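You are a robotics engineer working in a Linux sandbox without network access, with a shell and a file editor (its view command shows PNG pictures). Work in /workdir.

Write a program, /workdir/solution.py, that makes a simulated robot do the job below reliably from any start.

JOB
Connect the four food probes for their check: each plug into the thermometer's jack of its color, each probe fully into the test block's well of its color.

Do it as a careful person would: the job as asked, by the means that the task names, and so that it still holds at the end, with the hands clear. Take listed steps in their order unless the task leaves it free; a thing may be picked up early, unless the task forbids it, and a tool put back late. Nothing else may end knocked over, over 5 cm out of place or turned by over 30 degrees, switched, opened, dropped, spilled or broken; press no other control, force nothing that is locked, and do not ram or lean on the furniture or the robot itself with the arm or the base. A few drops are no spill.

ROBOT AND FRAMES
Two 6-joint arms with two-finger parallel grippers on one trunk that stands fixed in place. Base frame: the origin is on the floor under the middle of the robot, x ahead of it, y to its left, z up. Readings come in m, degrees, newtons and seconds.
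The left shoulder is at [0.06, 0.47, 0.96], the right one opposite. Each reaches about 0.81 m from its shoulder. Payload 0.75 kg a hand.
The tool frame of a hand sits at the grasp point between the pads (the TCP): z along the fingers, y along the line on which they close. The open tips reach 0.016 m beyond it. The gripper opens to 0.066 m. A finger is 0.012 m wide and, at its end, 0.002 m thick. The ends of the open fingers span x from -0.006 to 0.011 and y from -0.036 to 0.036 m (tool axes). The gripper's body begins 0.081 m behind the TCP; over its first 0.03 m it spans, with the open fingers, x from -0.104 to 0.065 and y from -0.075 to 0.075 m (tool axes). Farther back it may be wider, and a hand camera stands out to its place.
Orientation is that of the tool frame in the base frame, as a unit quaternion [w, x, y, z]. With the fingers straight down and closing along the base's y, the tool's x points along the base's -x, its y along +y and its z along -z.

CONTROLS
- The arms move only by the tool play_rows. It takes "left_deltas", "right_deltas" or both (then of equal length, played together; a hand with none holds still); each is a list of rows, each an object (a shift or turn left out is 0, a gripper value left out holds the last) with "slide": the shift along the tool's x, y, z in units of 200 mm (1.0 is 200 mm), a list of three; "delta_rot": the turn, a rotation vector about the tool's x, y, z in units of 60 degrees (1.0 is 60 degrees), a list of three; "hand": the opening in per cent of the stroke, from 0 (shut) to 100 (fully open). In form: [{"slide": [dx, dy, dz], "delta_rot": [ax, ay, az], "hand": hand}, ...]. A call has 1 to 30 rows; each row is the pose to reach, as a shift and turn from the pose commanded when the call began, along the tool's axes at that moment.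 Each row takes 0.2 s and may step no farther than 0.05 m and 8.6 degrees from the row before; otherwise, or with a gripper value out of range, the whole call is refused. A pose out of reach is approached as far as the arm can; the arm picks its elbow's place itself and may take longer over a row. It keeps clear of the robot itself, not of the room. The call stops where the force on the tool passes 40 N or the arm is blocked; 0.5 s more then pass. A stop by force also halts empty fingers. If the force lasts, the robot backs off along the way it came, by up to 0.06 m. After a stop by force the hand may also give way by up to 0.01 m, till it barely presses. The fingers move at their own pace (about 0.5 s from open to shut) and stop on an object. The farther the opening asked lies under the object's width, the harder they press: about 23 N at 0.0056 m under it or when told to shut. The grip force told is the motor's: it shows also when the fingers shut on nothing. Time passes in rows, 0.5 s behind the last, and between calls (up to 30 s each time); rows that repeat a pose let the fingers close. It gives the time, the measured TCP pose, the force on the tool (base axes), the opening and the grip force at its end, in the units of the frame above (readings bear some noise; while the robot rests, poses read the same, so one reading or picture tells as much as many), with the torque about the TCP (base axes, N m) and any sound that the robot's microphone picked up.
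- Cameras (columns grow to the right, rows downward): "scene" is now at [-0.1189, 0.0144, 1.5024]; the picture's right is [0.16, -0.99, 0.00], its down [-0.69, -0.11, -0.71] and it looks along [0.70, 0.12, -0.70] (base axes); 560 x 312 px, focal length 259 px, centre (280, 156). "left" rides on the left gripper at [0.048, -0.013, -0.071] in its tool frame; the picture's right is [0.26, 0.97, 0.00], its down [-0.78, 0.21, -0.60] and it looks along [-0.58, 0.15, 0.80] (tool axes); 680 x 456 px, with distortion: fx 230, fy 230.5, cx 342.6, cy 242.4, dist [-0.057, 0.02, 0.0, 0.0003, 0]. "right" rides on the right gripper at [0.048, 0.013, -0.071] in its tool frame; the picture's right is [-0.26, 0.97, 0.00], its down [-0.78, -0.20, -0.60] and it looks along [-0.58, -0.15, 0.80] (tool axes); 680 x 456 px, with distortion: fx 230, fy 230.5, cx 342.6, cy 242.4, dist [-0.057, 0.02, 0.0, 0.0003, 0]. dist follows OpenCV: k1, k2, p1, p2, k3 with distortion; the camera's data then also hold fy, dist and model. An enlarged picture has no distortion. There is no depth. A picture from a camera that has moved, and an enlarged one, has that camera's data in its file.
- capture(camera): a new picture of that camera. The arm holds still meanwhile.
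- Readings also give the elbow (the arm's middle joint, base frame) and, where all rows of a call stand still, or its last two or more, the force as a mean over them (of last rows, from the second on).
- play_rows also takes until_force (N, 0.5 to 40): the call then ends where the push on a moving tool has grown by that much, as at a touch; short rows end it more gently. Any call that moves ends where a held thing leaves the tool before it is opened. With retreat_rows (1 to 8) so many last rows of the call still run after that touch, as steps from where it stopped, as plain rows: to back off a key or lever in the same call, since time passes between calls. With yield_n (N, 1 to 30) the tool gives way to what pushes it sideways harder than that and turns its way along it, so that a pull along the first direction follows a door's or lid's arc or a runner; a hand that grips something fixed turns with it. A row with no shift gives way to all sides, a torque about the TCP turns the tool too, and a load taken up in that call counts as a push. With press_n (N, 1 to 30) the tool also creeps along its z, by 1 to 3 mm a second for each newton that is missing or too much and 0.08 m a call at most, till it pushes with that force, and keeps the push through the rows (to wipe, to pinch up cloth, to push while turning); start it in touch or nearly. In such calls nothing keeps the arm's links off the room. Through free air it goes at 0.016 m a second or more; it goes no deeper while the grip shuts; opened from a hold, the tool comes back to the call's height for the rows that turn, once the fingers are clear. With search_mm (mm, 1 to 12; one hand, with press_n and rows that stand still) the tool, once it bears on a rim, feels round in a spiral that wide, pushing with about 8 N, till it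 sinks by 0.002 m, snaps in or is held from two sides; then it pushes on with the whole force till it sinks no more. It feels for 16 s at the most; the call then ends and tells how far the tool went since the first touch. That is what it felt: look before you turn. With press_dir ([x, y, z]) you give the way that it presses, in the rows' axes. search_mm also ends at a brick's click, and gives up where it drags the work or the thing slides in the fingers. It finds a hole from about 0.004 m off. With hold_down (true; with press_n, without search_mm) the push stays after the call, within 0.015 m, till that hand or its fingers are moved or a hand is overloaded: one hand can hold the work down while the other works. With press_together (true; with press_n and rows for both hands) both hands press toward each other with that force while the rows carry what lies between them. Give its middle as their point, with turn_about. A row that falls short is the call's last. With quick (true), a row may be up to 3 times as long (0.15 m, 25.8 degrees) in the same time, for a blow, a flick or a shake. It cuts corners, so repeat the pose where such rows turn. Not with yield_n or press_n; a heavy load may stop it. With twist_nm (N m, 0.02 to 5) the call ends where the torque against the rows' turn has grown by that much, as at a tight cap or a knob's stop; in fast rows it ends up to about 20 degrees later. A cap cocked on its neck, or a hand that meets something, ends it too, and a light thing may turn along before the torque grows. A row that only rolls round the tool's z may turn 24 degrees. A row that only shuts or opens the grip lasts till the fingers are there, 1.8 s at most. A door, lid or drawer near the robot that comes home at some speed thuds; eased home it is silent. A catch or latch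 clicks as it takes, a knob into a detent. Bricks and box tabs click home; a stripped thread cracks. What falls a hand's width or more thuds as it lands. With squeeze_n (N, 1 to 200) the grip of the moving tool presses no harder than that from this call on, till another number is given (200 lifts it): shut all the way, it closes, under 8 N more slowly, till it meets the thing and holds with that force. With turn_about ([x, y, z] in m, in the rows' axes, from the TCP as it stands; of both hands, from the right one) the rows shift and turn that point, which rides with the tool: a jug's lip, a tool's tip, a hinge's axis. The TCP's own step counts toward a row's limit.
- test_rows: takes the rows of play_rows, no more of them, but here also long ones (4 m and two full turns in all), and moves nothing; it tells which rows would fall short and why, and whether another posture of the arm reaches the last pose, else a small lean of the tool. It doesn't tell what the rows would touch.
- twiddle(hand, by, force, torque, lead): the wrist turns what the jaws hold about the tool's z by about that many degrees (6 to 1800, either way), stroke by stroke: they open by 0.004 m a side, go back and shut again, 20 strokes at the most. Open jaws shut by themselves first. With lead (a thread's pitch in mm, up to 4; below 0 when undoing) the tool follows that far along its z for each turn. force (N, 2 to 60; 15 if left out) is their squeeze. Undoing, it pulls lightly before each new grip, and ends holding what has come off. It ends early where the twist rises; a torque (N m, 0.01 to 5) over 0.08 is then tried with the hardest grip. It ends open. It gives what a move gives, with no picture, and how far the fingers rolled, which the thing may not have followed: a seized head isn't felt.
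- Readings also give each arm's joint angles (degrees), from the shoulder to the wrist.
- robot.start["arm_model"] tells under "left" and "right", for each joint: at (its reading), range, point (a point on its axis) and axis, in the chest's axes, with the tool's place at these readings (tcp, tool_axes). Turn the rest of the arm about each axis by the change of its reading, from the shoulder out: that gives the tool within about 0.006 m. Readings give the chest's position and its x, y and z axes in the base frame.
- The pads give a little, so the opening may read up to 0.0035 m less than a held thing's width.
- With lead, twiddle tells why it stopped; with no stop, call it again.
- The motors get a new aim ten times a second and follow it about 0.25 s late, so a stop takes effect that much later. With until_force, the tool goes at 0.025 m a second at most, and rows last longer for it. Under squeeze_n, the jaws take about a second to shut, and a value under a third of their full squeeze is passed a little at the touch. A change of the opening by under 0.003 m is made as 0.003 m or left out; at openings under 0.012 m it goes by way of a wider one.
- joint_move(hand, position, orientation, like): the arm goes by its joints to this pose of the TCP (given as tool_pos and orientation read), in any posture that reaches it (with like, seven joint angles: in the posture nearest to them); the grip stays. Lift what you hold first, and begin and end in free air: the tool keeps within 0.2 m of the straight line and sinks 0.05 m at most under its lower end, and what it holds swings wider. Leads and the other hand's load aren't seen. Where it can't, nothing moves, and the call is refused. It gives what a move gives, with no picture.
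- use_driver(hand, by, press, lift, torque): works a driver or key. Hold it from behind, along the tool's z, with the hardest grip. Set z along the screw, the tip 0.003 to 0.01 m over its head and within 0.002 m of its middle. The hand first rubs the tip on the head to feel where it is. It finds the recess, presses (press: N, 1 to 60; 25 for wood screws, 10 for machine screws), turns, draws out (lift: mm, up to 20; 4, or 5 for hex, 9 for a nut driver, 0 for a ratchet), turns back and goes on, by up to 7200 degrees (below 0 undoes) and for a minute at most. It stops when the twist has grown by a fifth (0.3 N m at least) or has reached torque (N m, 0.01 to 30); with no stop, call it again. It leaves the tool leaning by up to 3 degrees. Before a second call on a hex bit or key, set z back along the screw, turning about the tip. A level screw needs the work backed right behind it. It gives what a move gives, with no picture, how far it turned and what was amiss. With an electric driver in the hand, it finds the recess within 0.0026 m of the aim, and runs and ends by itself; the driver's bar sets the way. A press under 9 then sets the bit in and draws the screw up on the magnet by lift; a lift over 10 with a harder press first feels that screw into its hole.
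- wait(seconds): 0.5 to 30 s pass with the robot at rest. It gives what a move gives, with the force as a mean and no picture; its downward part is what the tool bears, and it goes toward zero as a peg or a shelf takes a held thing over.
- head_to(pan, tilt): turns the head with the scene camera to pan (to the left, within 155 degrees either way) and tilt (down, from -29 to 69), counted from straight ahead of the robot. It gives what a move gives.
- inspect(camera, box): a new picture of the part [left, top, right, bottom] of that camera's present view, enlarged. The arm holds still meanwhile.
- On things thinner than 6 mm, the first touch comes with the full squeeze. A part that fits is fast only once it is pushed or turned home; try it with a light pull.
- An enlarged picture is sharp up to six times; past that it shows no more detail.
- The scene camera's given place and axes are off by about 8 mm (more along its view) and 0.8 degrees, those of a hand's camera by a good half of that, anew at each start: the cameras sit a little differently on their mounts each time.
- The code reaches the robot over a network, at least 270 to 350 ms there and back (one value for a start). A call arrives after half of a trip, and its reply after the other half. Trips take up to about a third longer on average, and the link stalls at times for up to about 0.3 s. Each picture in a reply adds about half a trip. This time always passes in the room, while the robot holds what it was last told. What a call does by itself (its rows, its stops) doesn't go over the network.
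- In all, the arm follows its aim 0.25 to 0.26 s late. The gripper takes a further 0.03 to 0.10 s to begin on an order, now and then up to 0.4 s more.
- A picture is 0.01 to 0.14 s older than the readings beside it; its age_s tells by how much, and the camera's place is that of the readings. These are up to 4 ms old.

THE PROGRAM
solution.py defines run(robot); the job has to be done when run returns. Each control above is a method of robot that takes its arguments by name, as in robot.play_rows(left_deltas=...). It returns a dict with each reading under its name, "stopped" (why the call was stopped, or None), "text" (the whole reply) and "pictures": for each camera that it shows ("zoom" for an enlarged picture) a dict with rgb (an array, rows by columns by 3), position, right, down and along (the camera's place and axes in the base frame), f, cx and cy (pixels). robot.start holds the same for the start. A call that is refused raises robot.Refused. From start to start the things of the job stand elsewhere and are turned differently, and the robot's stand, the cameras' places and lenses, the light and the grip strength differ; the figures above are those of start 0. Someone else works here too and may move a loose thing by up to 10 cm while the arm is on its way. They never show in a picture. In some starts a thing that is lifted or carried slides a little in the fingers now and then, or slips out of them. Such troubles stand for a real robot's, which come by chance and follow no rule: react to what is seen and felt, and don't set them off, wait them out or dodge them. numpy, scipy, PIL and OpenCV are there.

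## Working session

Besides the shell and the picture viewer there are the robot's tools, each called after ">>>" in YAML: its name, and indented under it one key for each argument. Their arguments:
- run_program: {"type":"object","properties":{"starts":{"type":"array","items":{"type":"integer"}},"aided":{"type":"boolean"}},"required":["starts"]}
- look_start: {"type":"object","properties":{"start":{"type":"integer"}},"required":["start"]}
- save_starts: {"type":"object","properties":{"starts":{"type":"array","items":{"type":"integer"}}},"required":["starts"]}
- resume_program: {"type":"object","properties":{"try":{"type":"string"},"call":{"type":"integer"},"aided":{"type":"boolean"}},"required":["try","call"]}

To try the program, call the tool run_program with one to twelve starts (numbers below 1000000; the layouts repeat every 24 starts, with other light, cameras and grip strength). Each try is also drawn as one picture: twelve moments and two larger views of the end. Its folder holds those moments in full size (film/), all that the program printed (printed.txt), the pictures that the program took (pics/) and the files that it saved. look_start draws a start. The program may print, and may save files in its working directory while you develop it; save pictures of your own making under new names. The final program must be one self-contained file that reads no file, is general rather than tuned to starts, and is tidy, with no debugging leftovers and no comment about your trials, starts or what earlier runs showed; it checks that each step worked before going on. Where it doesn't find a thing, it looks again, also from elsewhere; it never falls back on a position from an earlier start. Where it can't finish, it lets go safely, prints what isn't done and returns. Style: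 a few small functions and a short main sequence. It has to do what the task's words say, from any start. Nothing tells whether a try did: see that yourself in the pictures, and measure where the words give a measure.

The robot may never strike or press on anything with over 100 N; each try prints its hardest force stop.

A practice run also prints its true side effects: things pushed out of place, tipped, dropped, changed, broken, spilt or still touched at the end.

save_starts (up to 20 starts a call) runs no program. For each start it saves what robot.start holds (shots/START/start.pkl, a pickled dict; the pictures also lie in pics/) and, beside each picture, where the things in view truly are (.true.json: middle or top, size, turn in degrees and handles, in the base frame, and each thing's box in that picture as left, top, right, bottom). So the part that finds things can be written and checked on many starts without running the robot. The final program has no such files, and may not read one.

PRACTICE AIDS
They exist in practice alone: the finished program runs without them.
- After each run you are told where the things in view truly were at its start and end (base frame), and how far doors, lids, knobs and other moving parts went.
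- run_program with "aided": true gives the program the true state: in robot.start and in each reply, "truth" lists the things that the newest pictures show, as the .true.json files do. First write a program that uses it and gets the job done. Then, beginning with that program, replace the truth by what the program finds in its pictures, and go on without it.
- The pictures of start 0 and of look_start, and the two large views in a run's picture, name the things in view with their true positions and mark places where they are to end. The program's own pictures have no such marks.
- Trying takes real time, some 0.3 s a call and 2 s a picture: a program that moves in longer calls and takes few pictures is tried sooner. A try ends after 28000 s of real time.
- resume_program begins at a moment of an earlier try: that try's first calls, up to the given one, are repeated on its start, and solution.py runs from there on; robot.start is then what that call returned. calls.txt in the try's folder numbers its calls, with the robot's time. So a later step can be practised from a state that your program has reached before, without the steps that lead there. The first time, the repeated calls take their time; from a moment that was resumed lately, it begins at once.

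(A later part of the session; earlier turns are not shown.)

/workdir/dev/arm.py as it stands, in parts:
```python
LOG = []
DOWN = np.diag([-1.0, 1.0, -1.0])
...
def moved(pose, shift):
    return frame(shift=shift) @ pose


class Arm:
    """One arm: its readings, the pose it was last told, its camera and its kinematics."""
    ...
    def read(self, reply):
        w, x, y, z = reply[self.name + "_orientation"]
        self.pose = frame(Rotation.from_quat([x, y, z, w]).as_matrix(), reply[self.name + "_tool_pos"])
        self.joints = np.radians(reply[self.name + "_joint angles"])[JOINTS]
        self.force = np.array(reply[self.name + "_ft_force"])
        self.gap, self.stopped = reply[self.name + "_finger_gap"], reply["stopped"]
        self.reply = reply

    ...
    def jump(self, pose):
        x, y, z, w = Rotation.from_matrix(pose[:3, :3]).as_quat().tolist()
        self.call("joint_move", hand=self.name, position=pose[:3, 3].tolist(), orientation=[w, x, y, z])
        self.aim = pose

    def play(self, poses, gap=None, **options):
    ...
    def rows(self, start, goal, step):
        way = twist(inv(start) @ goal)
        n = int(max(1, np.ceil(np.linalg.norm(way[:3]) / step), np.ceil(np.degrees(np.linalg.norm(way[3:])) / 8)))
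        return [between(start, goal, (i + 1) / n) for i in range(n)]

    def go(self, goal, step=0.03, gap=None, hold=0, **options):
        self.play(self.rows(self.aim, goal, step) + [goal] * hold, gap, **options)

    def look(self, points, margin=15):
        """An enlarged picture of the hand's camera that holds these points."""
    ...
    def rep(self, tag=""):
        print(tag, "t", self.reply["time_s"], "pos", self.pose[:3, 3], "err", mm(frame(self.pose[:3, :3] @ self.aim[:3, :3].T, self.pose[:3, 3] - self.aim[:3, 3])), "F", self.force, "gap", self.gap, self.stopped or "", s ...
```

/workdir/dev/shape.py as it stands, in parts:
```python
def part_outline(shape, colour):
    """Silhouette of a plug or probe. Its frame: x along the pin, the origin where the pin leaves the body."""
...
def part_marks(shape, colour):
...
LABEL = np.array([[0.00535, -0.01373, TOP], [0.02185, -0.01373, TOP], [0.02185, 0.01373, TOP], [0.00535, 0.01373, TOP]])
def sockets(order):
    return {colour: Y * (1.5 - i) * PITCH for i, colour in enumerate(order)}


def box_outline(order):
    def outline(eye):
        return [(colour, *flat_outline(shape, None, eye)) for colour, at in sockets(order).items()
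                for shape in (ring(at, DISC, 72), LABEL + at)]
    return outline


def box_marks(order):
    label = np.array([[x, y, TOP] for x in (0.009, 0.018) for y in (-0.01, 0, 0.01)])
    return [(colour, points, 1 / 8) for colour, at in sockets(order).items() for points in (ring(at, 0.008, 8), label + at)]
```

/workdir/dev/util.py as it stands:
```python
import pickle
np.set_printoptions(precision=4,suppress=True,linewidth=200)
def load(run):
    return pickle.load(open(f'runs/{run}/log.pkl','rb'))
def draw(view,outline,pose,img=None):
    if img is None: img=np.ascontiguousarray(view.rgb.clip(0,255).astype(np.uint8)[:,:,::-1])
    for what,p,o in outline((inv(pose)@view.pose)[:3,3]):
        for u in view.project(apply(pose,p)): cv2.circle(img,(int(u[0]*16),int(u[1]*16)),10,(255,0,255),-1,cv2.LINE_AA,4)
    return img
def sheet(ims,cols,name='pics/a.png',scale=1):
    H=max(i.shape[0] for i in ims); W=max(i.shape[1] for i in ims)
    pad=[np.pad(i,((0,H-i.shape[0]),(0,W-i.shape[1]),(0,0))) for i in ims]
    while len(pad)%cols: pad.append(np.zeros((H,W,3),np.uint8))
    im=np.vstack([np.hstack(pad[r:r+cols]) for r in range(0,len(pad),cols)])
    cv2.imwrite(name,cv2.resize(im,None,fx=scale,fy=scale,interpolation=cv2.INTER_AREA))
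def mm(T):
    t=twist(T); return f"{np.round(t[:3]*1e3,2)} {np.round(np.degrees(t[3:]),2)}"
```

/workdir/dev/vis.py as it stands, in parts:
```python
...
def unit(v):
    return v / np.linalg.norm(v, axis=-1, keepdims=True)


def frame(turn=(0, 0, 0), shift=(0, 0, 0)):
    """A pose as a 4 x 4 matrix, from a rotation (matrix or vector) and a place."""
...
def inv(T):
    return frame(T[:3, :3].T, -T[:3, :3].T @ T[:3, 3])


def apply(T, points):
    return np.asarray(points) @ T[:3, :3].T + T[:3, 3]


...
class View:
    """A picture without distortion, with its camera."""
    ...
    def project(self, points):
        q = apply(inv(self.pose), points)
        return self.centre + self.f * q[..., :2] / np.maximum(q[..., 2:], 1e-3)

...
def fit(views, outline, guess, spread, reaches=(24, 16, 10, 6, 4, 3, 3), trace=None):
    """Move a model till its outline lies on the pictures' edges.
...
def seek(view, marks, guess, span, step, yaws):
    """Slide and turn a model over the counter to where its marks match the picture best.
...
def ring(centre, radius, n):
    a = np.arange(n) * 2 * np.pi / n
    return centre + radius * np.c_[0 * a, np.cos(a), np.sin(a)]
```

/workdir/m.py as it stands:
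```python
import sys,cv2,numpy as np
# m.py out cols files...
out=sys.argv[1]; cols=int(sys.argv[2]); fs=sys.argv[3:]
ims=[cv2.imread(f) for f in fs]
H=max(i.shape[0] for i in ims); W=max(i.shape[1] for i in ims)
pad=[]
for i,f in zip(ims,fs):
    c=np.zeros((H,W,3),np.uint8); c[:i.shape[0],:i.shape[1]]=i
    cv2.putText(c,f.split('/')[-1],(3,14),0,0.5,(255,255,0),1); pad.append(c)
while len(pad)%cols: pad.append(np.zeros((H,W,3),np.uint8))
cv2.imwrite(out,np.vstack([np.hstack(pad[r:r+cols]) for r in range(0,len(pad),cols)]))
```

View /workdir/runs/009_start0/film.png

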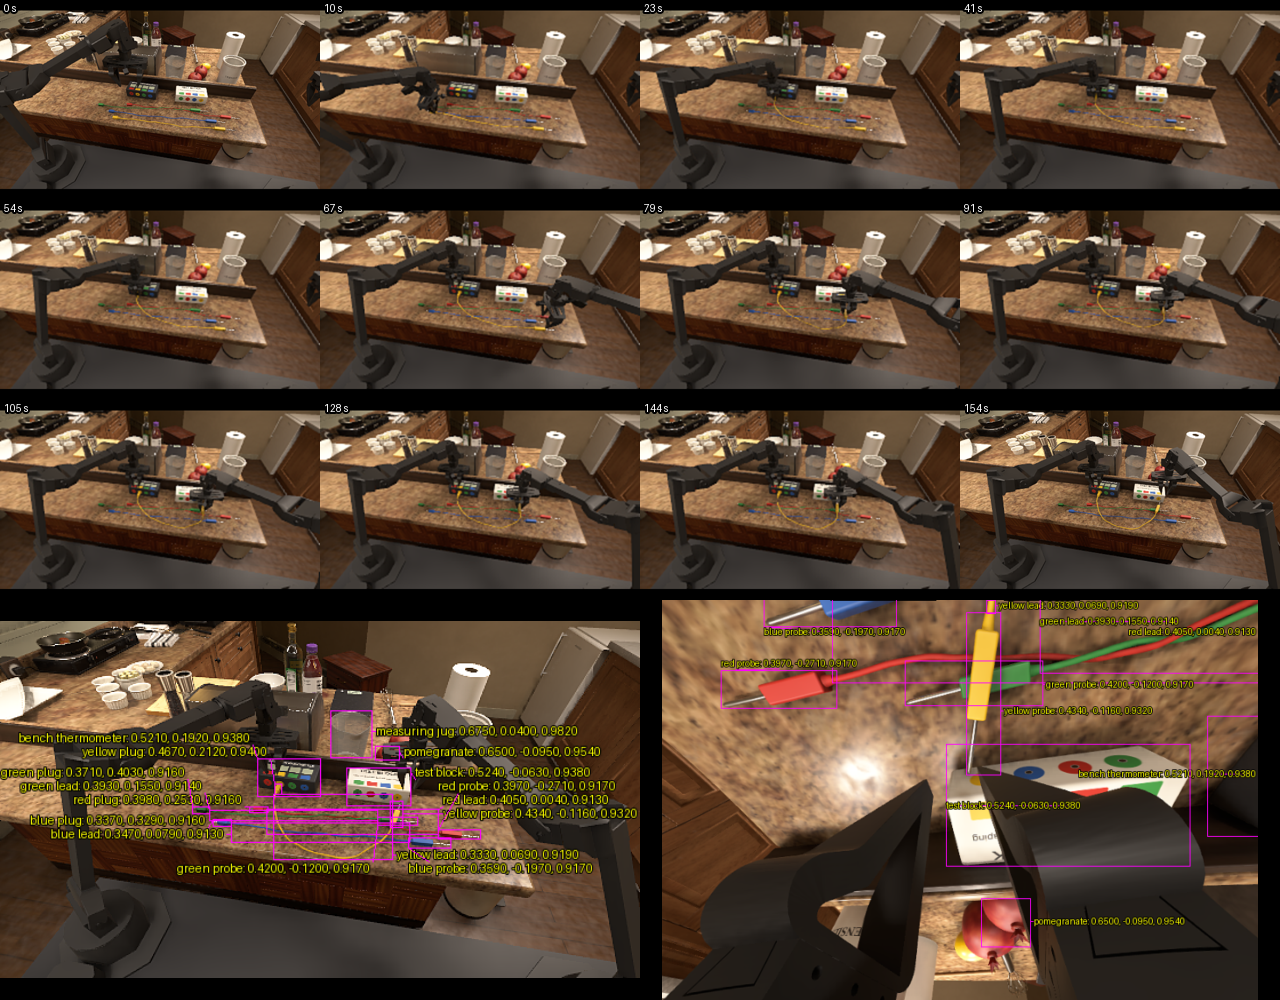

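```bash
cd /workdir; rm -f pics/a.png; p=runs/009_start0/pics; python m.py pics/a.png 2 $p/021_zoom.png $p/033_zoom.png $p/037_zoom.png $p/052_zoom.png $p/066_zoom.png $p/082_zoom.png
```

```text
(no output)
```

View /workdir/pics/a.png

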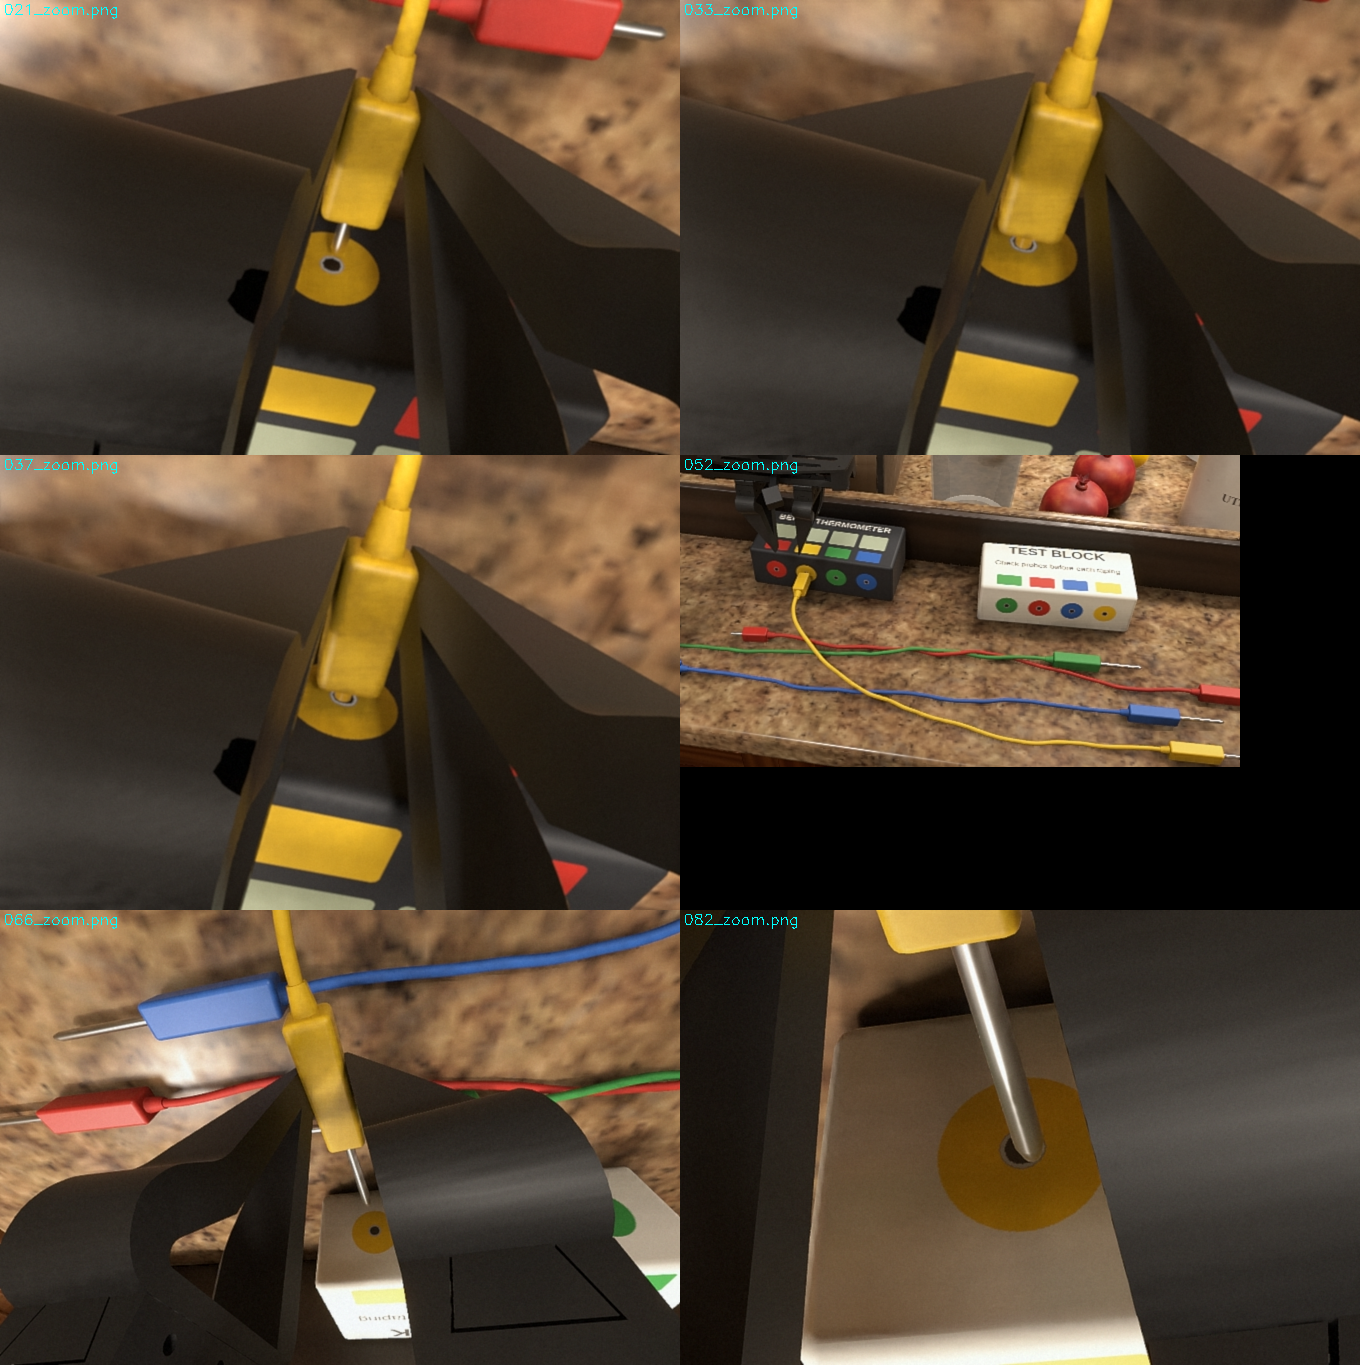

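```bash
cd /workdir; cat > dev/e5.py <<'EOF'
ORD={'bench thermometer':('red','yellow','green','blue'),'test block':('green','red','blue','yellow')}
SH={'plug':(.02805,.013,.0018,.014,.0017,.0015),'probe':(.0512,.014,.0017,.0445,.0017,.0017)}
def tag(t,**k): LOG[-1][2].update(tag=t,**k)
def needle(S,col,socket):
    def outline(eye):
        body,(_,p,o)=part_outline(S,col)(eye)
        q,e=apply(inv(socket),p),apply(inv(socket),eye)
        r=np.linalg.norm((q+(e-q)*(q[:,:1]/(q[:,:1]-e[0])))[:,1:],axis=1)
        k=(r>.004)&(r<.011)
        return [body,(col,p[k],-o[k])]
    return outline
def job(robot,a,kind,box,col,pitch,back,T):
    print('=====',kind,col,pitch,back)
    S=SH[kind]; body=lambda e:part_outline(S,col)(e)[:1]
    ext=np.array([[x,y,z] for x in (-S[0]-.008,S[3]) for y in (-.008,.008) for z in (-.008,.008)])
    t=T[box]; B=frame([0,0,np.radians(t['yaw']+90)],t['centre'])@frame(shift=[-0.039,0,0.002])
    c=np.array(T[col+' '+kind]['centre']); ends=np.array(T[col+' lead']['corners'])
    e=ends[np.argmin(np.linalg.norm(ends-c,axis=1))]; d=c-e
    P=frame([0,0,np.arctan2(d[1],d[0])],e)@frame(shift=[S[0]+.008,0,0])
    G=frame(frame(-Y*np.radians(pitch))[:3,:3]@DOWN,[-back,0,0])@frame(shift=-Z*.0105)
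    a.jump(moved(P@G,Z*.07)); a.go(moved(P@G,Z*.03),gap=.035)
    v=a.look(apply(P,ext),40); P,sc=seek(v,part_marks(S,col),P,.02,.0015,range(-10,11,5)); P,sh=fit([v],body,P,[.02]*3+[.1]*3); tag('part',fit=P)
    P=frame([0,0,np.arctan2(P[1,0],P[0,0])],P[:3,3])
    a.go(moved(P@G,Z*.02)); a.go(moved(P@G,-Z*.015),step=.004,until_force=3); a.aim=frame(a.aim[:3,:3],a.pose[:3,3]); a.rep('touch')
    a.go(moved(a.aim,Z*.003),gap=0,hold=3); H=inv(a.pose)@P
    a.go(moved(a.aim,Z*.06))
    v=a.look(apply(a.pose@H,ext),30); P,sc=seek(v,part_marks(S,col),a.pose@H,.008,.001,[0]); P,sh=fit([v],body,P,[.005]*3+[.01,.05,.02]); tag('held',fit=P)
    H=inv(a.pose)@P; print('H',mm(G@H),round(sh[col],2),a.gap)
    at=frame(shift=sockets(ORD[box])[col]); sext=np.vstack([ring(at[:3,3],.016,8),LABEL+at[:3,3]])
    marks=[m for m in box_marks(ORD[box]) if m[0]==col]
    tipc=X*(S[3]-S[5])
    def goal(off,below):
        eye=(inv(H)@a.mount)[:3,3]; u=unit(tipc-eye)
        return B@at@frame(shift=-tipc-u*off/u[0]-Z*below)@inv(H),B[:3,:3]@u
    A,u=goal(.022,.006); lag=np.eye(4)
    a.go(moved(A,Z*.03-X*.03))
    plan=[(.022,.006),(.012,.006),(.010,.006),(.006,0),(.006,0),(.006,0),(.006,0),(.006,0)]
    for it,(off,below) in enumerate(plan):
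        want,u=goal(off,below); A=lag@want
        bk=moved(A,-u*.03)
        a.play(a.rows(a.aim,bk,.03)+[bk]+a.rows(bk,A,.006))
        v=a.look(np.vstack([apply(a.pose@H,ext),apply(B,sext)]),10 if it else 40)
        lag=A@inv(a.pose)
        if it==0: B,sc=seek(v,marks,B,.025,.0015,[0]); print('seek',sc)
        B,shb=fit([v],box_outline(ORD[box]),B,[.01]*3+[.05]*3)
        if it<3:
            P=a.pose@H
            P,sh=fit([v],needle(S,col,inv(P)@B@at) if kind=='probe' and it else body,P,[.003]*3+[.01,.03,.01],reaches=(16,10,6,4,3,3)); 
            print('  inhand',mm(inv(a.pose@H)@P),round(sh[col],2)); H=inv(a.pose)@P
        tag('servo',fit=a.pose@H,box=B,col=col,kind=kind)
        err=inv(goal(off,below)[0]@inv(a.pose)@np.eye(4))
        tip=inv(B@at)@a.pose@H@frame(shift=tipc); w=B[:3,:3].T@u; hit=tip[:3,3]-w*tip[0,3]/w[0]
        print('  tip',mm(tip),'hit',np.round(hit[1:]*1e3,2),round(shb[col],2))
        if it>=3 and np.linalg.norm(hit)<.0004: break
    a.rep('before')
    a.go(moved(a.aim,u/u[0]*(-tip[0,3]+.003)),step=.002,hold=1); a.rep('enter')
    n=0
    for k in range(16 if kind=='plug' else 18):
        a.go(moved(a.aim,B[:3,0]*(.004 if kind=='plug' else .006)),step=.002,hold=2)
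        F=a.force; snd=[l for l in a.reply['text'].split('\n') if 'sound' in l or 'click' in l]; st=a.stopped
        v=a.look(np.vstack([apply(a.pose@H,ext),apply(B,sext)]),10)
        B,shb=fit([v],box_outline(ORD[box]),B,[.01]*3+[.05]*3,reaches=(24,16,10,6,4,3,3)); P,sh=fit([v],body,a.pose@H,[.003]*3+[.01,.03,.02],reaches=(10,6,4,3,3)); tag('push',fit=P,box=B,col=col,kind=kind)
        tr={t['name']:t for t in LOG[-1][2]['truth']}; T.update(tr)
        print('  F',np.round(F),'part',mm(inv(B@at)@P),'slip',np.round((inv(a.pose@H)@P)[:3,3]*1e3,1),T[col+' '+kind]['centre'],T[box]['centre'],T[box]['yaw'],snd,st or '')
        if -F[0]>30 or st: break
    a.go(moved(a.aim,-B[:3,0]*min(.03,np.linalg.norm(a.aim[:3,3]-a.pose[:3,3])-.003)),hold=1)
    a.go(a.aim,gap=.025,hold=3); a.go(moved(a.aim,Z*.10-X*.04))
    r=robot.inspect(camera='scene',box=[200,100,400,212]); LOG.append(('capture',{},r,None)); T.update({t['name']:t for t in r['truth']})
    print('after',T[col+' '+kind]['centre'],T[box]['centre'],T[box]['yaw'])
def run(robot):
  try:
    T={t['name']:t for t in robot.start['truth']}
    L,R=Arm(robot,'left'),Arm(robot,'right')
    sc=View(robot.start['pictures']['scene']); p=np.array([.28,.05,1.18]); y=unit(sc.eye-p); z=unit(np.cross(np.cross(y,-Y),y))
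    try:
        L.jump(frame(np.c_[np.cross(y,z),y,z],p)); L.go(L.aim,gap=0,hold=3); c=sc.project(p-z*.03)
        LOG.append(('side',{},robot.inspect(camera='scene',box=np.r_[c-[63,35],c+[63,35]].clip(0).round().tolist()),L.pose)); L.go(L.aim,gap=.06,hold=2)
    except robot.Refused as e: print(e)
    job(robot,L,'plug','bench thermometer','blue',25,.016,T)
    job(robot,L,'plug','bench thermometer','red',0,.022,T)
    L.jump(frame(DOWN,[.25,.52,1.15]))
    job(robot,R,'probe','test block','yellow',15,.03,T)
    job(robot,R,'probe','test block','red',0,.03,T)
  finally:
    pickle.dump(LOG,open('log.pkl','wb'))
EOF
cat dev/vis.py dev/shape.py dev/util.py dev/arm.py dev/e5.py > solution.py
```

```text
(no output)
```

>>> run_program:
  starts: [0]
  aided: true

```text
start 0: the program crashed; ended at 168 s after 116 calls; force stops 0; side effects: probe yellow plug on the floor; probe yellow tip on the floor; probe red plug is still touched; picture: runs/010_start0/film.png
truly, at the start (base frame, m): yellow lead middle [0.309, 0.043, 0.913]; yellow plug middle [0.301, 0.293, 0.916], turned -69.0 degrees; yellow probe middle [0.32, -0.233, 0.917], turned -148.0 degrees; blue lead middle [0.347, 0.079, 0.913]; blue plug middle [0.337, 0.329, 0.916], turned -79.0 degrees; blue probe middle [0.359, -0.197, 0.917], turned -151.0 degrees; red lead middle [0.405, 0.003, 0.913]; red plug middle [0.398, 0.252, 0.916], turned -42.0 degrees; red probe middle [0.397, -0.271, 0.917], turned -102.0 degrees; green lead middle [0.393, 0.153, 0.914]; green plug middle [0.371, 0.402, 0.916], turned -119.0 degrees; green probe middle [0.419, -0.121, 0.917], turned -85.0 degrees; bench thermometer middle [0.5, 0.2, 0.938], turned -91.0 degrees; test block middle [0.511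, -0.074, 0.938], turned -87.0 degrees; measuring jug middle [0.675, 0.04, 0.982], turned 20.0 degrees
truly, at the end (base frame, m): yellow lead middle [0.286, -0.426, 0.005]; yellow plug middle [0.34, -0.661, 0.006], turned -160.0 degrees; blue lead middle [0.321, 0.018, 0.918]; blue plug middle [0.474, 0.137, 0.94], turned -104.0 degrees; blue probe middle [0.369, -0.214, 0.917], turned -151.0 degrees; red lead middle [0.29, 0.161, 0.897]; red plug middle [0.134, 0.082, 0.839], turned 146.0 degrees; red probe middle [0.332, 0.021, 0.917], turned 139.0 degrees; green lead middle [0.275, 0.286, 0.907]; green plug middle [0.35, 0.466, 0.916], turned -70.0 degrees; green probe middle [0.436, 0.162, 0.917], turned -58.0 degrees
3 7.39] slip [0.6 1.6 0.7] [0.461, 0.234, 0.944] [0.524, 0.193, 0.938] -90.0 [] 
  F [-14.   5.  -1.] part [ -6.6  -10.19  -4.87] [0.17 1.22 6.68] slip [1.1 2.  1.1] [0.461, 0.231, 0.942] [0.524, 0.191, 0.938] -90.0 [] 
  F [-21.   7.  -1.] part [ -6.77 -11.8   -4.57] [0.46 1.8  6.63] slip [0.5 1.4 1.5] [0.461, 0.231, 0.942] [0.524, 0.191, 0.938] -90.0 [] 
  F [-25.   9.   0.] part [ -7.34 -14.11  -6.21] [0.68 2.24 6.88] slip [-0.9  2.2  1.1] [0.462, 0.229, 0.942] [0.524, 0.191, 0.938] -90.0 [] 
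  F [-24.   6.  -1.] part [ -6.69 -20.8   -9.34] [0.53 2.14 6.89] slip [-1.4  0.8 -2. ] [0.463, 0.225, 0.942] [0.524, 0.191, 0.938] -90.0 [] 
  F [-24.   6.   1.] part [ -4.87 -25.52  -8.26] [0.53 2.23 7.03] slip [-1.2  0.6 -1.2] [0.465, 0.223, 0.942] [0.524, 0.191, 0.938] -90.0 [] 
  F [-28.   6.   0.] part [ -3.54 -28.79  -8.77] [0.41 2.68 7.12] slip [-1.5  0.5 -1.8] [0.466, 0.221, 0.942] [0.524, 0.191, 0.938] -90.0 [] 
  F [-23.   2.  -3.] part [  1.08 -34.33  -8.  ] [-0.43  2.6   6.56] slip [-1.   1.  -0.4] [0.469, 0.217, 0.941] [0.524, 0.191, 0.938] -90.0 [] 
  F [-2.  1.  5.] part [ 18.87 -28.22  -2.83] [-0.47  0.96  3.46] slip [0. 0. 0.] [0.134, 0.082, 0.84] [0.524, 0.191, 0.938] -90.0 [] stopped in row 5 (left hand): the held thing left the tool; the commanded pose is now the measured one
after [0.134, 0.082, 0.839] [0.524, 0.191, 0.938] -90.0
===== probe yellow 15 0.03
Traceback (most recent call last):
  File "solution.py", line 442, in run
    job(robot,R,'probe','test block','yellow',15,.03,T)
    ~~~^^^^^^^^^^^^^^^^^^^^^^^^^^^^^^^^^^^^^^^^^^^^^^^^
  File "solution.py", line 381, in job
    a.jump(moved(P@G,Z*.07)); a.go(moved(P@G,Z*.03),gap=.035)
    ~~~~~~^^^^^^^^^^^^^^^^^^
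  File "solution.py", line 326, in jump
    self.call("joint_move", hand=self.name, position=pose[:3, 3].tolist(), orientation=[w, x, y, z])
    ~~~~~~~~~^^^^^^^^^^^^^^^^^^^^^^^^^^^^^^^^^^^^^^^^^^^^^^^^^^^^^^^^^^^^^^^^^^^^^^^^^^^^^^^^^^^^^^^
  File "solution.py", line 307, in call
    reply = getattr(self.robot, control)(**arguments)
Refused: it found no way there; nothing moved
```

```bash
cd /workdir; cut -c1-190 runs/010_start0/printed.txt | head -48; ls runs/010_start0/pics/*.png | xargs -n1 basename | tr '\n' ' '
```

```text
===== plug blue 25 0.016
touch t 16.0 pos [0.3379 0.3098 0.9292] err [0. 0. 0.] [0.09 0.06 0.2 ] F [0.1 0.4 2.4] gap 0.0346 stopped in row 6 (left hand): the force on the tool changed by as much as was asked; the co
H [ 3.23  2.12 -5.96] [-0.69 -2.8   0.32] 0.78 0.012
seek 0.11536678
  inhand [-0.77 -0.05  0.64] [ 0.23 -1.62  0.29] 0.88
  tip [-19.01   9.94   2.68] [-1.29  1.54  6.68] hit [14.24 -9.97] 0.36
  inhand [-0.01  0.1  -0.05] [ 0.08 -0.42  0.05] 0.74
  tip [-11.7   -2.49   0.75] [ 0.12 -0.35  0.62] hit [-0.8  -6.54] 0.69
  inhand [ 0.16  0.04 -0.08] [ 0.13 -0.2   0.06] 0.74
  tip [-19.22  -4.61   3.67] [-0.07  1.14  0.04] hit [-1.93 -9.14] 0.5
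  tip [ 1.87 -0.3   2.51] [-0.35 -1.08 -0.43] hit [-0.53  3.65] 0.62
  tip [-5.28  0.48  2.81] [ 0.22 -0.12  0.05] hit [ 1.19 -0.55] 0.58
  tip [-6.13 -1.22  3.88] [ 0.05 -0.12 -0.05] hit [-0.41 -0.03] 0.63
  tip [-5.36 -0.79  3.78] [ 0.   -0.07 -0.12] hit [-0.09  0.36] 0.63
before t 44.4 pos [0.4116 0.1398 0.9615] err [-2.98  3.43 -3.03] [ 1.11  0.78 -0.09] F [-2.9  3.5  0. ] gap 0.012  
enter t 47.2 pos [0.4196 0.1401 0.9566] err [-3.37  3.46 -3.16] [ 1.19  0.71 -0.01] F [-4.5  5.2 -0.7] gap 0.012  
  F [-11.   9.   2.] part [-9.63 -0.22 -1.37] [ 0.12 -0.2   0.7 ] slip [-0.2  0.1  0.3] [0.436, 0.146, 0.941] [0.5, 0.2, 0.938] -91.0 [] 
  F [-6.  6. -0.] part [-7.59 -0.22 -0.54] [0.   0.15 0.02] slip [-1.2 -0.1  1.5] [0.441, 0.145, 0.941] [0.501, 0.199, 0.938] -90.0 [] 
  F [-10.   9.   0.] part [-4.43 -0.11 -0.78] [-0.03  0.09  0.05] slip [-1.3 -0.1  1.5] [0.444, 0.145, 0.941] [0.501, 0.199, 0.938] -90.0 [] 
  F [-12.   9.   2.] part [-3.48  0.04 -0.99] [ 0.02 -0.11 -0.57] slip [-1.2 -0.1  1.6] [0.446, 0.144, 0.941] [0.502, 0.199, 0.938] -90.0 [] 
  F [-11.   8.   1.] part [-2.74  0.11 -1.15] [-0.14  0.14 -1.96] slip [-1.3 -0.1  1.7] [0.449, 0.142, 0.941] [0.503, 0.198, 0.938] -88.0 [] 
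  F [-13.   9.   2.] part [-2.1   0.23 -1.69] [-0.25  0.37 -3.18] slip [-1.3 -0.1  1.6] [0.452, 0.141, 0.941] [0.504, 0.197, 0.938] -87.0 [] 
  F [-7.  5. -0.] part [-2.09  0.38 -2.23] [-0.5   0.54 -4.98] slip [-1.3 -0.   1.4] [0.457, 0.139, 0.94] [0.507, 0.196, 0.938] -85.0 [] 
  F [-8.  5. -2.] part [-2.39  0.35 -1.94] [-0.83  0.64 -5.02] slip [-1.5  0.1  1.7] [0.46, 0.137, 0.94] [0.509, 0.195, 0.938] -85.0 [] 
  F [-9.  4. -3.] part [-2.56  0.22 -1.81] [-0.99  0.61 -5.24] slip [-1.7  0.3  1.7] [0.463, 0.136, 0.94] [0.511, 0.194, 0.938] -84.0 [] 
  F [-9.  4. -2.] part [-4.18 -0.66  0.12] [-1.11  1.01 -7.81] slip [-3.3 -0.5  3.6] [0.466, 0.134, 0.94] [0.514, 0.193, 0.938] -83.0 [] 
  F [-13.   8.   0.] part [-2.49 -0.2  -2.15] [-0.79  0.7  -6.35] slip [-1.9  0.3  1.2] [0.466, 0.134, 0.94] [0.514, 0.193, 0.938] -83.0 [] 
  F [-18.  10.   2.] part [-2.84 -1.04 -1.58] [-0.53  1.36 -8.11] slip [-2.1 -0.4  1.9] [0.466, 0.134, 0.94] [0.514, 0.193, 0.938] -83.0 [] 
  F [-18.  10.  -0.] part [ 1.58 -1.8  -1.93] [-0.49  1.39 -7.99] slip [-2.1 -0.5  1.9] [0.471, 0.134, 0.94] [0.514, 0.193, 0.938] -83.0 [] 
  F [-21.  11.   2.] part [ 1.29 -3.   -1.44] [-0.44  1.95 -8.31] slip [-3.2 -0.9  3.1] [0.471, 0.133, 0.94] [0.514, 0.193, 0.938] -83.0 [] 
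  F [-26.  14.   4.] part [ 3.5  -1.45 -4.91] [-0.1   1.9  -7.93] slip [-1.1  1.2 -0.1] [0.471, 0.133, 0.94] [0.514, 0.193, 0.938] -83.0 [] 
  F [-31.  18.   6.] part [ 4.98 -2.01 -4.78] [ 0.25  2.51 -8.07] slip [0.2 1.2 0.4] [0.471, 0.133, 0.94] [0.514, 0.193, 0.938] -83.0 [] 
after [0.47, 0.135, 0.94] [0.514, 0.193, 0.938] -84.0
===== plug red 0 0.022
touch t 101.1 pos [0.4003 0.235  0.9277] err [0. 0. 0.] [0.41 0.41 0.15] F [-0.7  0.5  0.6] gap 0.0347 stopped in row 7 (left hand): the force on the tool changed by as much as was asked; th
H [ 1.97  1.34 -5.21] [-0.93  1.17 -1.19] 0.65 0.012
seek 0.16145834
  inhand [0.03 0.13 0.01] [ 0.12 -0.34  0.02] 0.77
  tip [-19.82   3.73  13.68] [-1.58  2.84  3.8 ] hit [ 8.17 -7.66] 0.52
  inhand [0.06 0.03 0.02] [ 0.03 -0.28  0.12] 0.68
  tip [-11.95  -3.45   5.44] [ 0.71 -0.24  1.92] hit [-0.53 -6.34] 0.79
  inhand [0.02 0.03 0.03] [ 0.02 -0.21  0.07] 0.69
  tip [-8.93 -2.33  4.3 ] [ 0.14 -0.2   0.1 ] hit [-0.57 -4.59] 0.77
  tip [-5.67 -1.22  5.99] [ 0.01 -0.13 -0.  ] hit [-0.14  0.31] 0.65
before t 119.6 pos [0.4209 0.2315 0.9628] err [-3.18  0.69  0.82] [0.75 0.86 0.01] F [-3.4  2.8 -1.3] gap 0.012  
enter t 123.0 pos [0.4286 0.2332 0.9552] err [-4.19  0.43  1.22] [0.87 0.83 0.05] F [-4.   2.4 -0.5] gap 0.012  
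  F [-9.  4. -1.] part [-10.18  -3.08  -1.77] [0.41 0.19 0.28] slip [-0.6  0.   0.6] [0.446, 0.236, 0.943] [0.515, 0.193, 0.938] -84.0 [] 
  F [-9.  4. -1.] part [-11.28  -5.37   0.  ] [-0.08 -0.1   1.52] slip [-2.6 -0.3  2.9] [0.449, 0.235, 0.943] [0.516, 0.193, 0.938] -85.0 [] 
000_left.png 000_right.png 000_scene.png 003_zoom.png 009_zoom.png 015_zoom.png 019_zoom.png 022_zoom.png 024_zoom.png 027_zoom.png 029_zoom.png 032_zoom.png 034_zoom.png 038_zoom.png 040_zoom.png 043_zoom.png 045_zoom.png 047_zoom.png 050_zoom.png 052_zoom.png 055_zoom.png 057_zoom.png 060_zoom.png 062_zoom.png 065_zoom.png 067_zoom.png 070_zoom.png 072_zoom.png 075_zoom.png 080_zoom.png 083_zoom.png 090_zoom.png 094_zoom.png 096_zoom.png 099_zoom.png 101_zoom.png 105_zoom.png 107_zoom.png 110_zoom.png 112_zoom.png 114_zoom.png 117_zoom.png 119_zoom.png 121_zoom.png 124_zoom.png 126_zoom.png 128_zoom.png 131_zoom.png 133_zoom.png 135_zoom.png 140_zoom.png 
```

View /workdir/runs/010_start0/film.png

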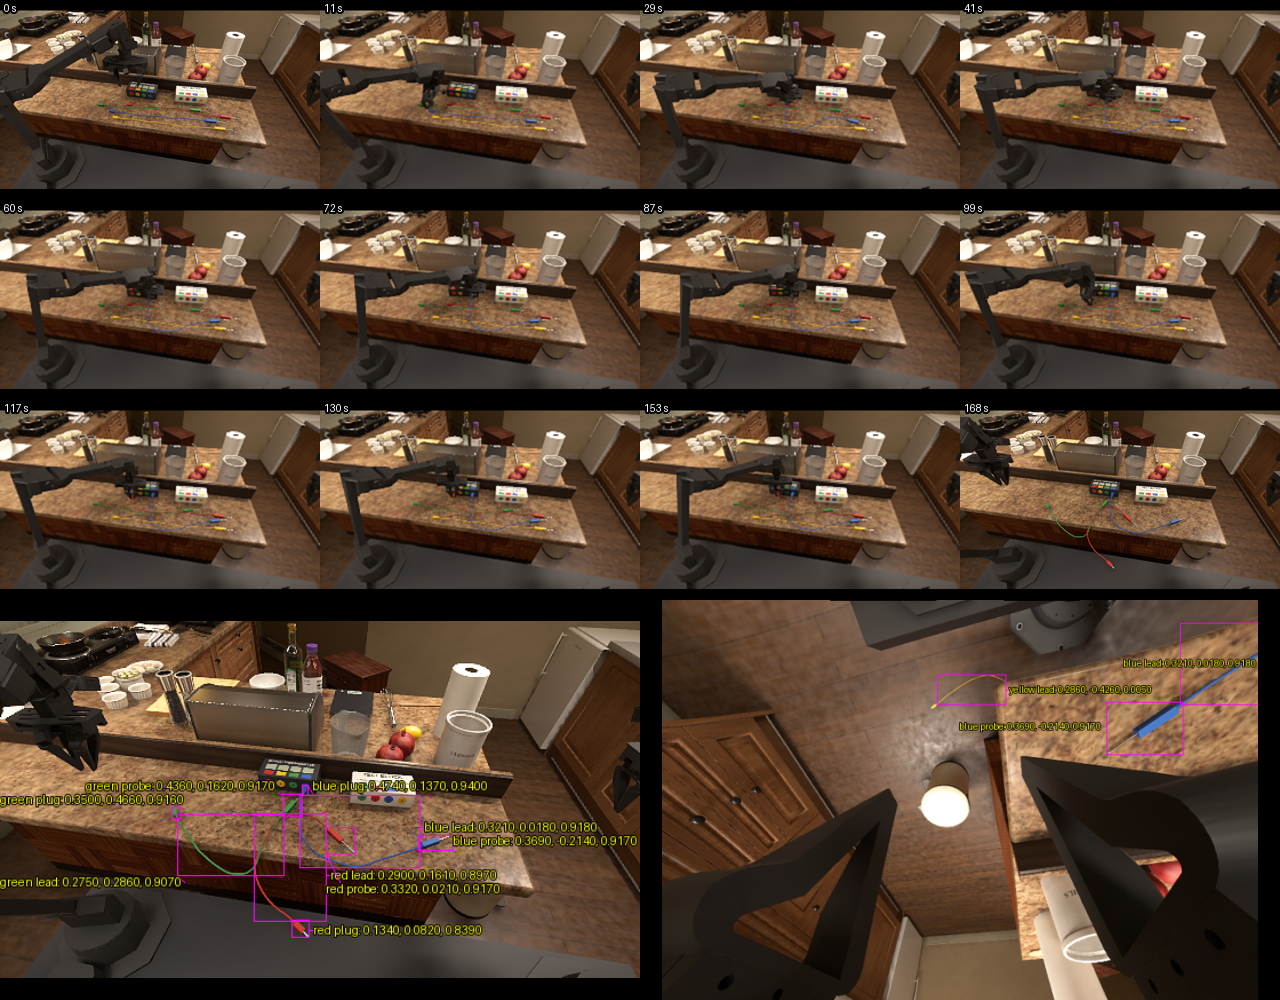

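```bash
cd /workdir; cat > an8.py <<'EOF'
import sys
src=''.join(open(f'dev/{n}.py').read() for n in ('vis','shape','util','arm','e5'))
exec(src)
L=load('010_start0')
ims=[]
for c,a,r,aim in L:
    if r.get('tag') in('servo','push') and r['col']=='red':
        v=View(r['pictures']['zoom']); S=SH[r['kind']]
        im=draw(v,part_outline(S,r['col']),r['fit']); im=draw(v,box_outline(ORD['bench thermometer']),r['box'],im)
        ims.append(im)
sheet([ims[i] for i in (2,3,4,5)]+[cv2.imread('runs/010_start0/pics/003_zoom.png')],2)
EOF
rm -f pics/a.png; python an8.py
```

```text
(no output)
```

View /workdir/pics/a.png

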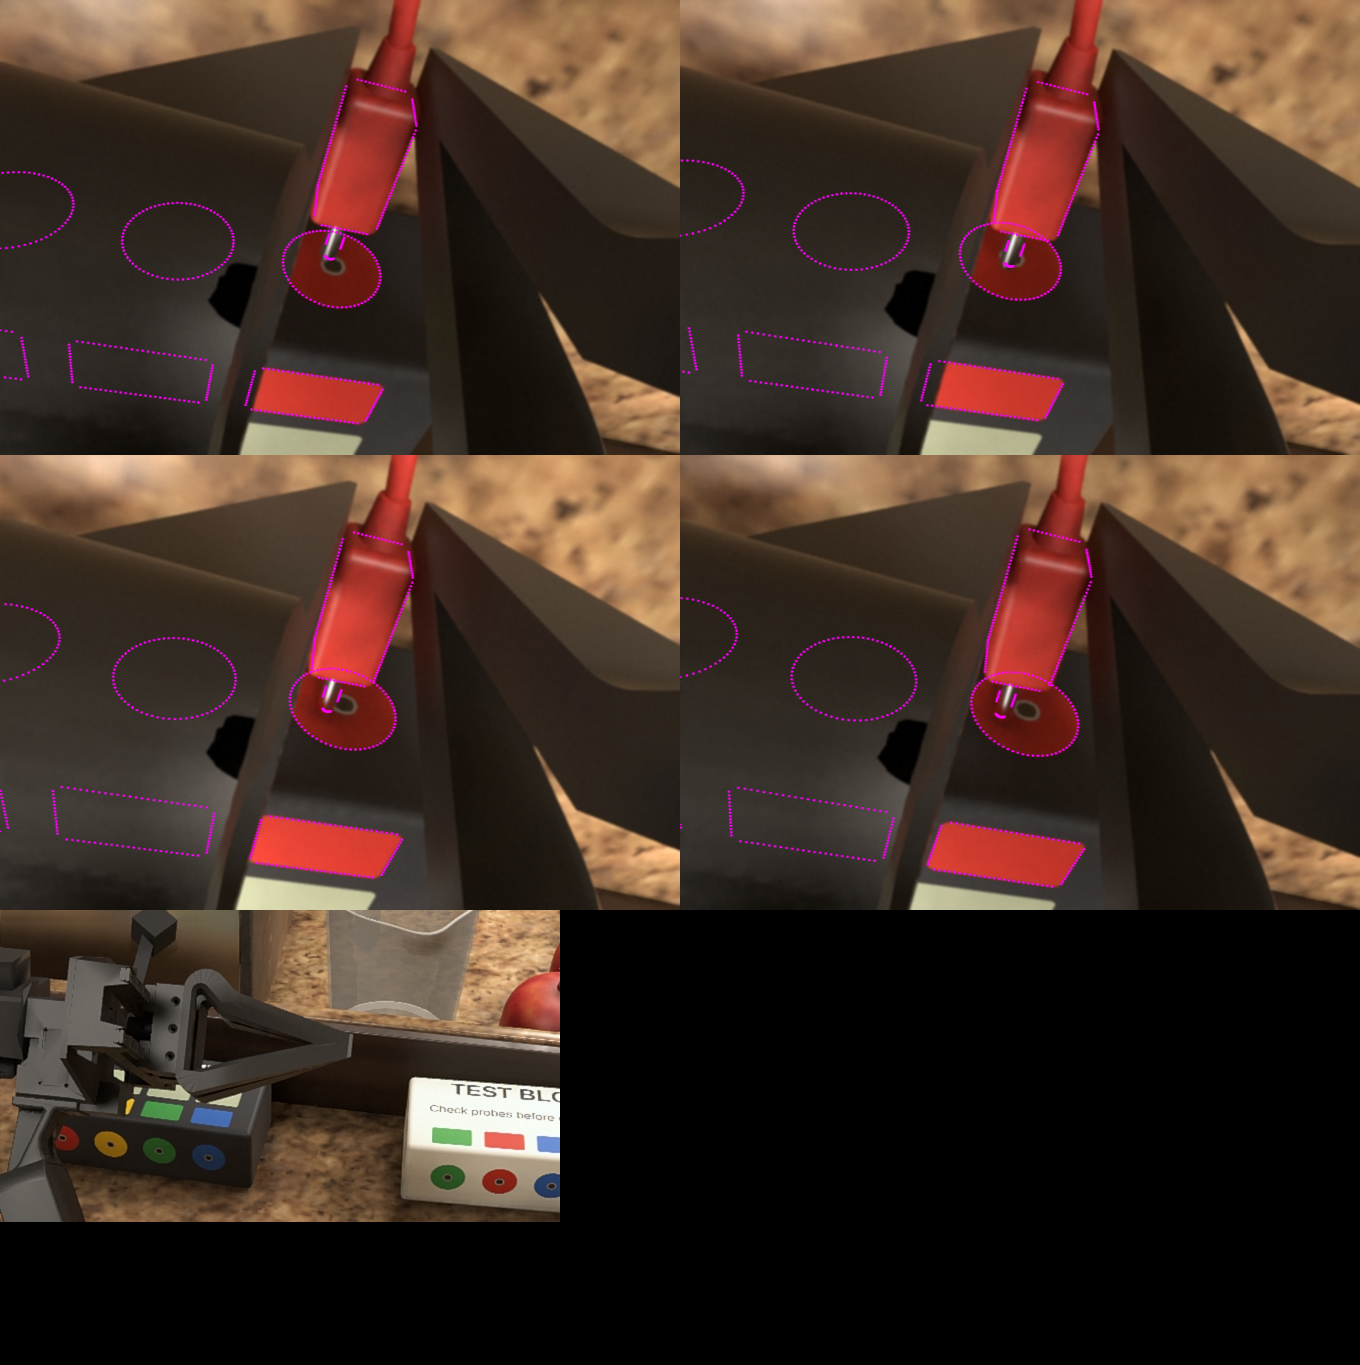

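```bash
cd /workdir; cat > an8.py <<'EOF'
import sys
src=''.join(open(f'dev/{n}.py').read() for n in ('vis','shape','util','arm','e5'))
exec(src)
ims=[]
for run in ('010_start0','009_start0'):
  for c,a,r,aim in load(run):
    if r.get('tag') in('held',):
        ims.append(r['pictures']['zoom']['rgb'][:,:,::-1].copy())
sheet(ims,2)
EOF
rm -f pics/a.png; python an8.py
```

```text
(no output)
```

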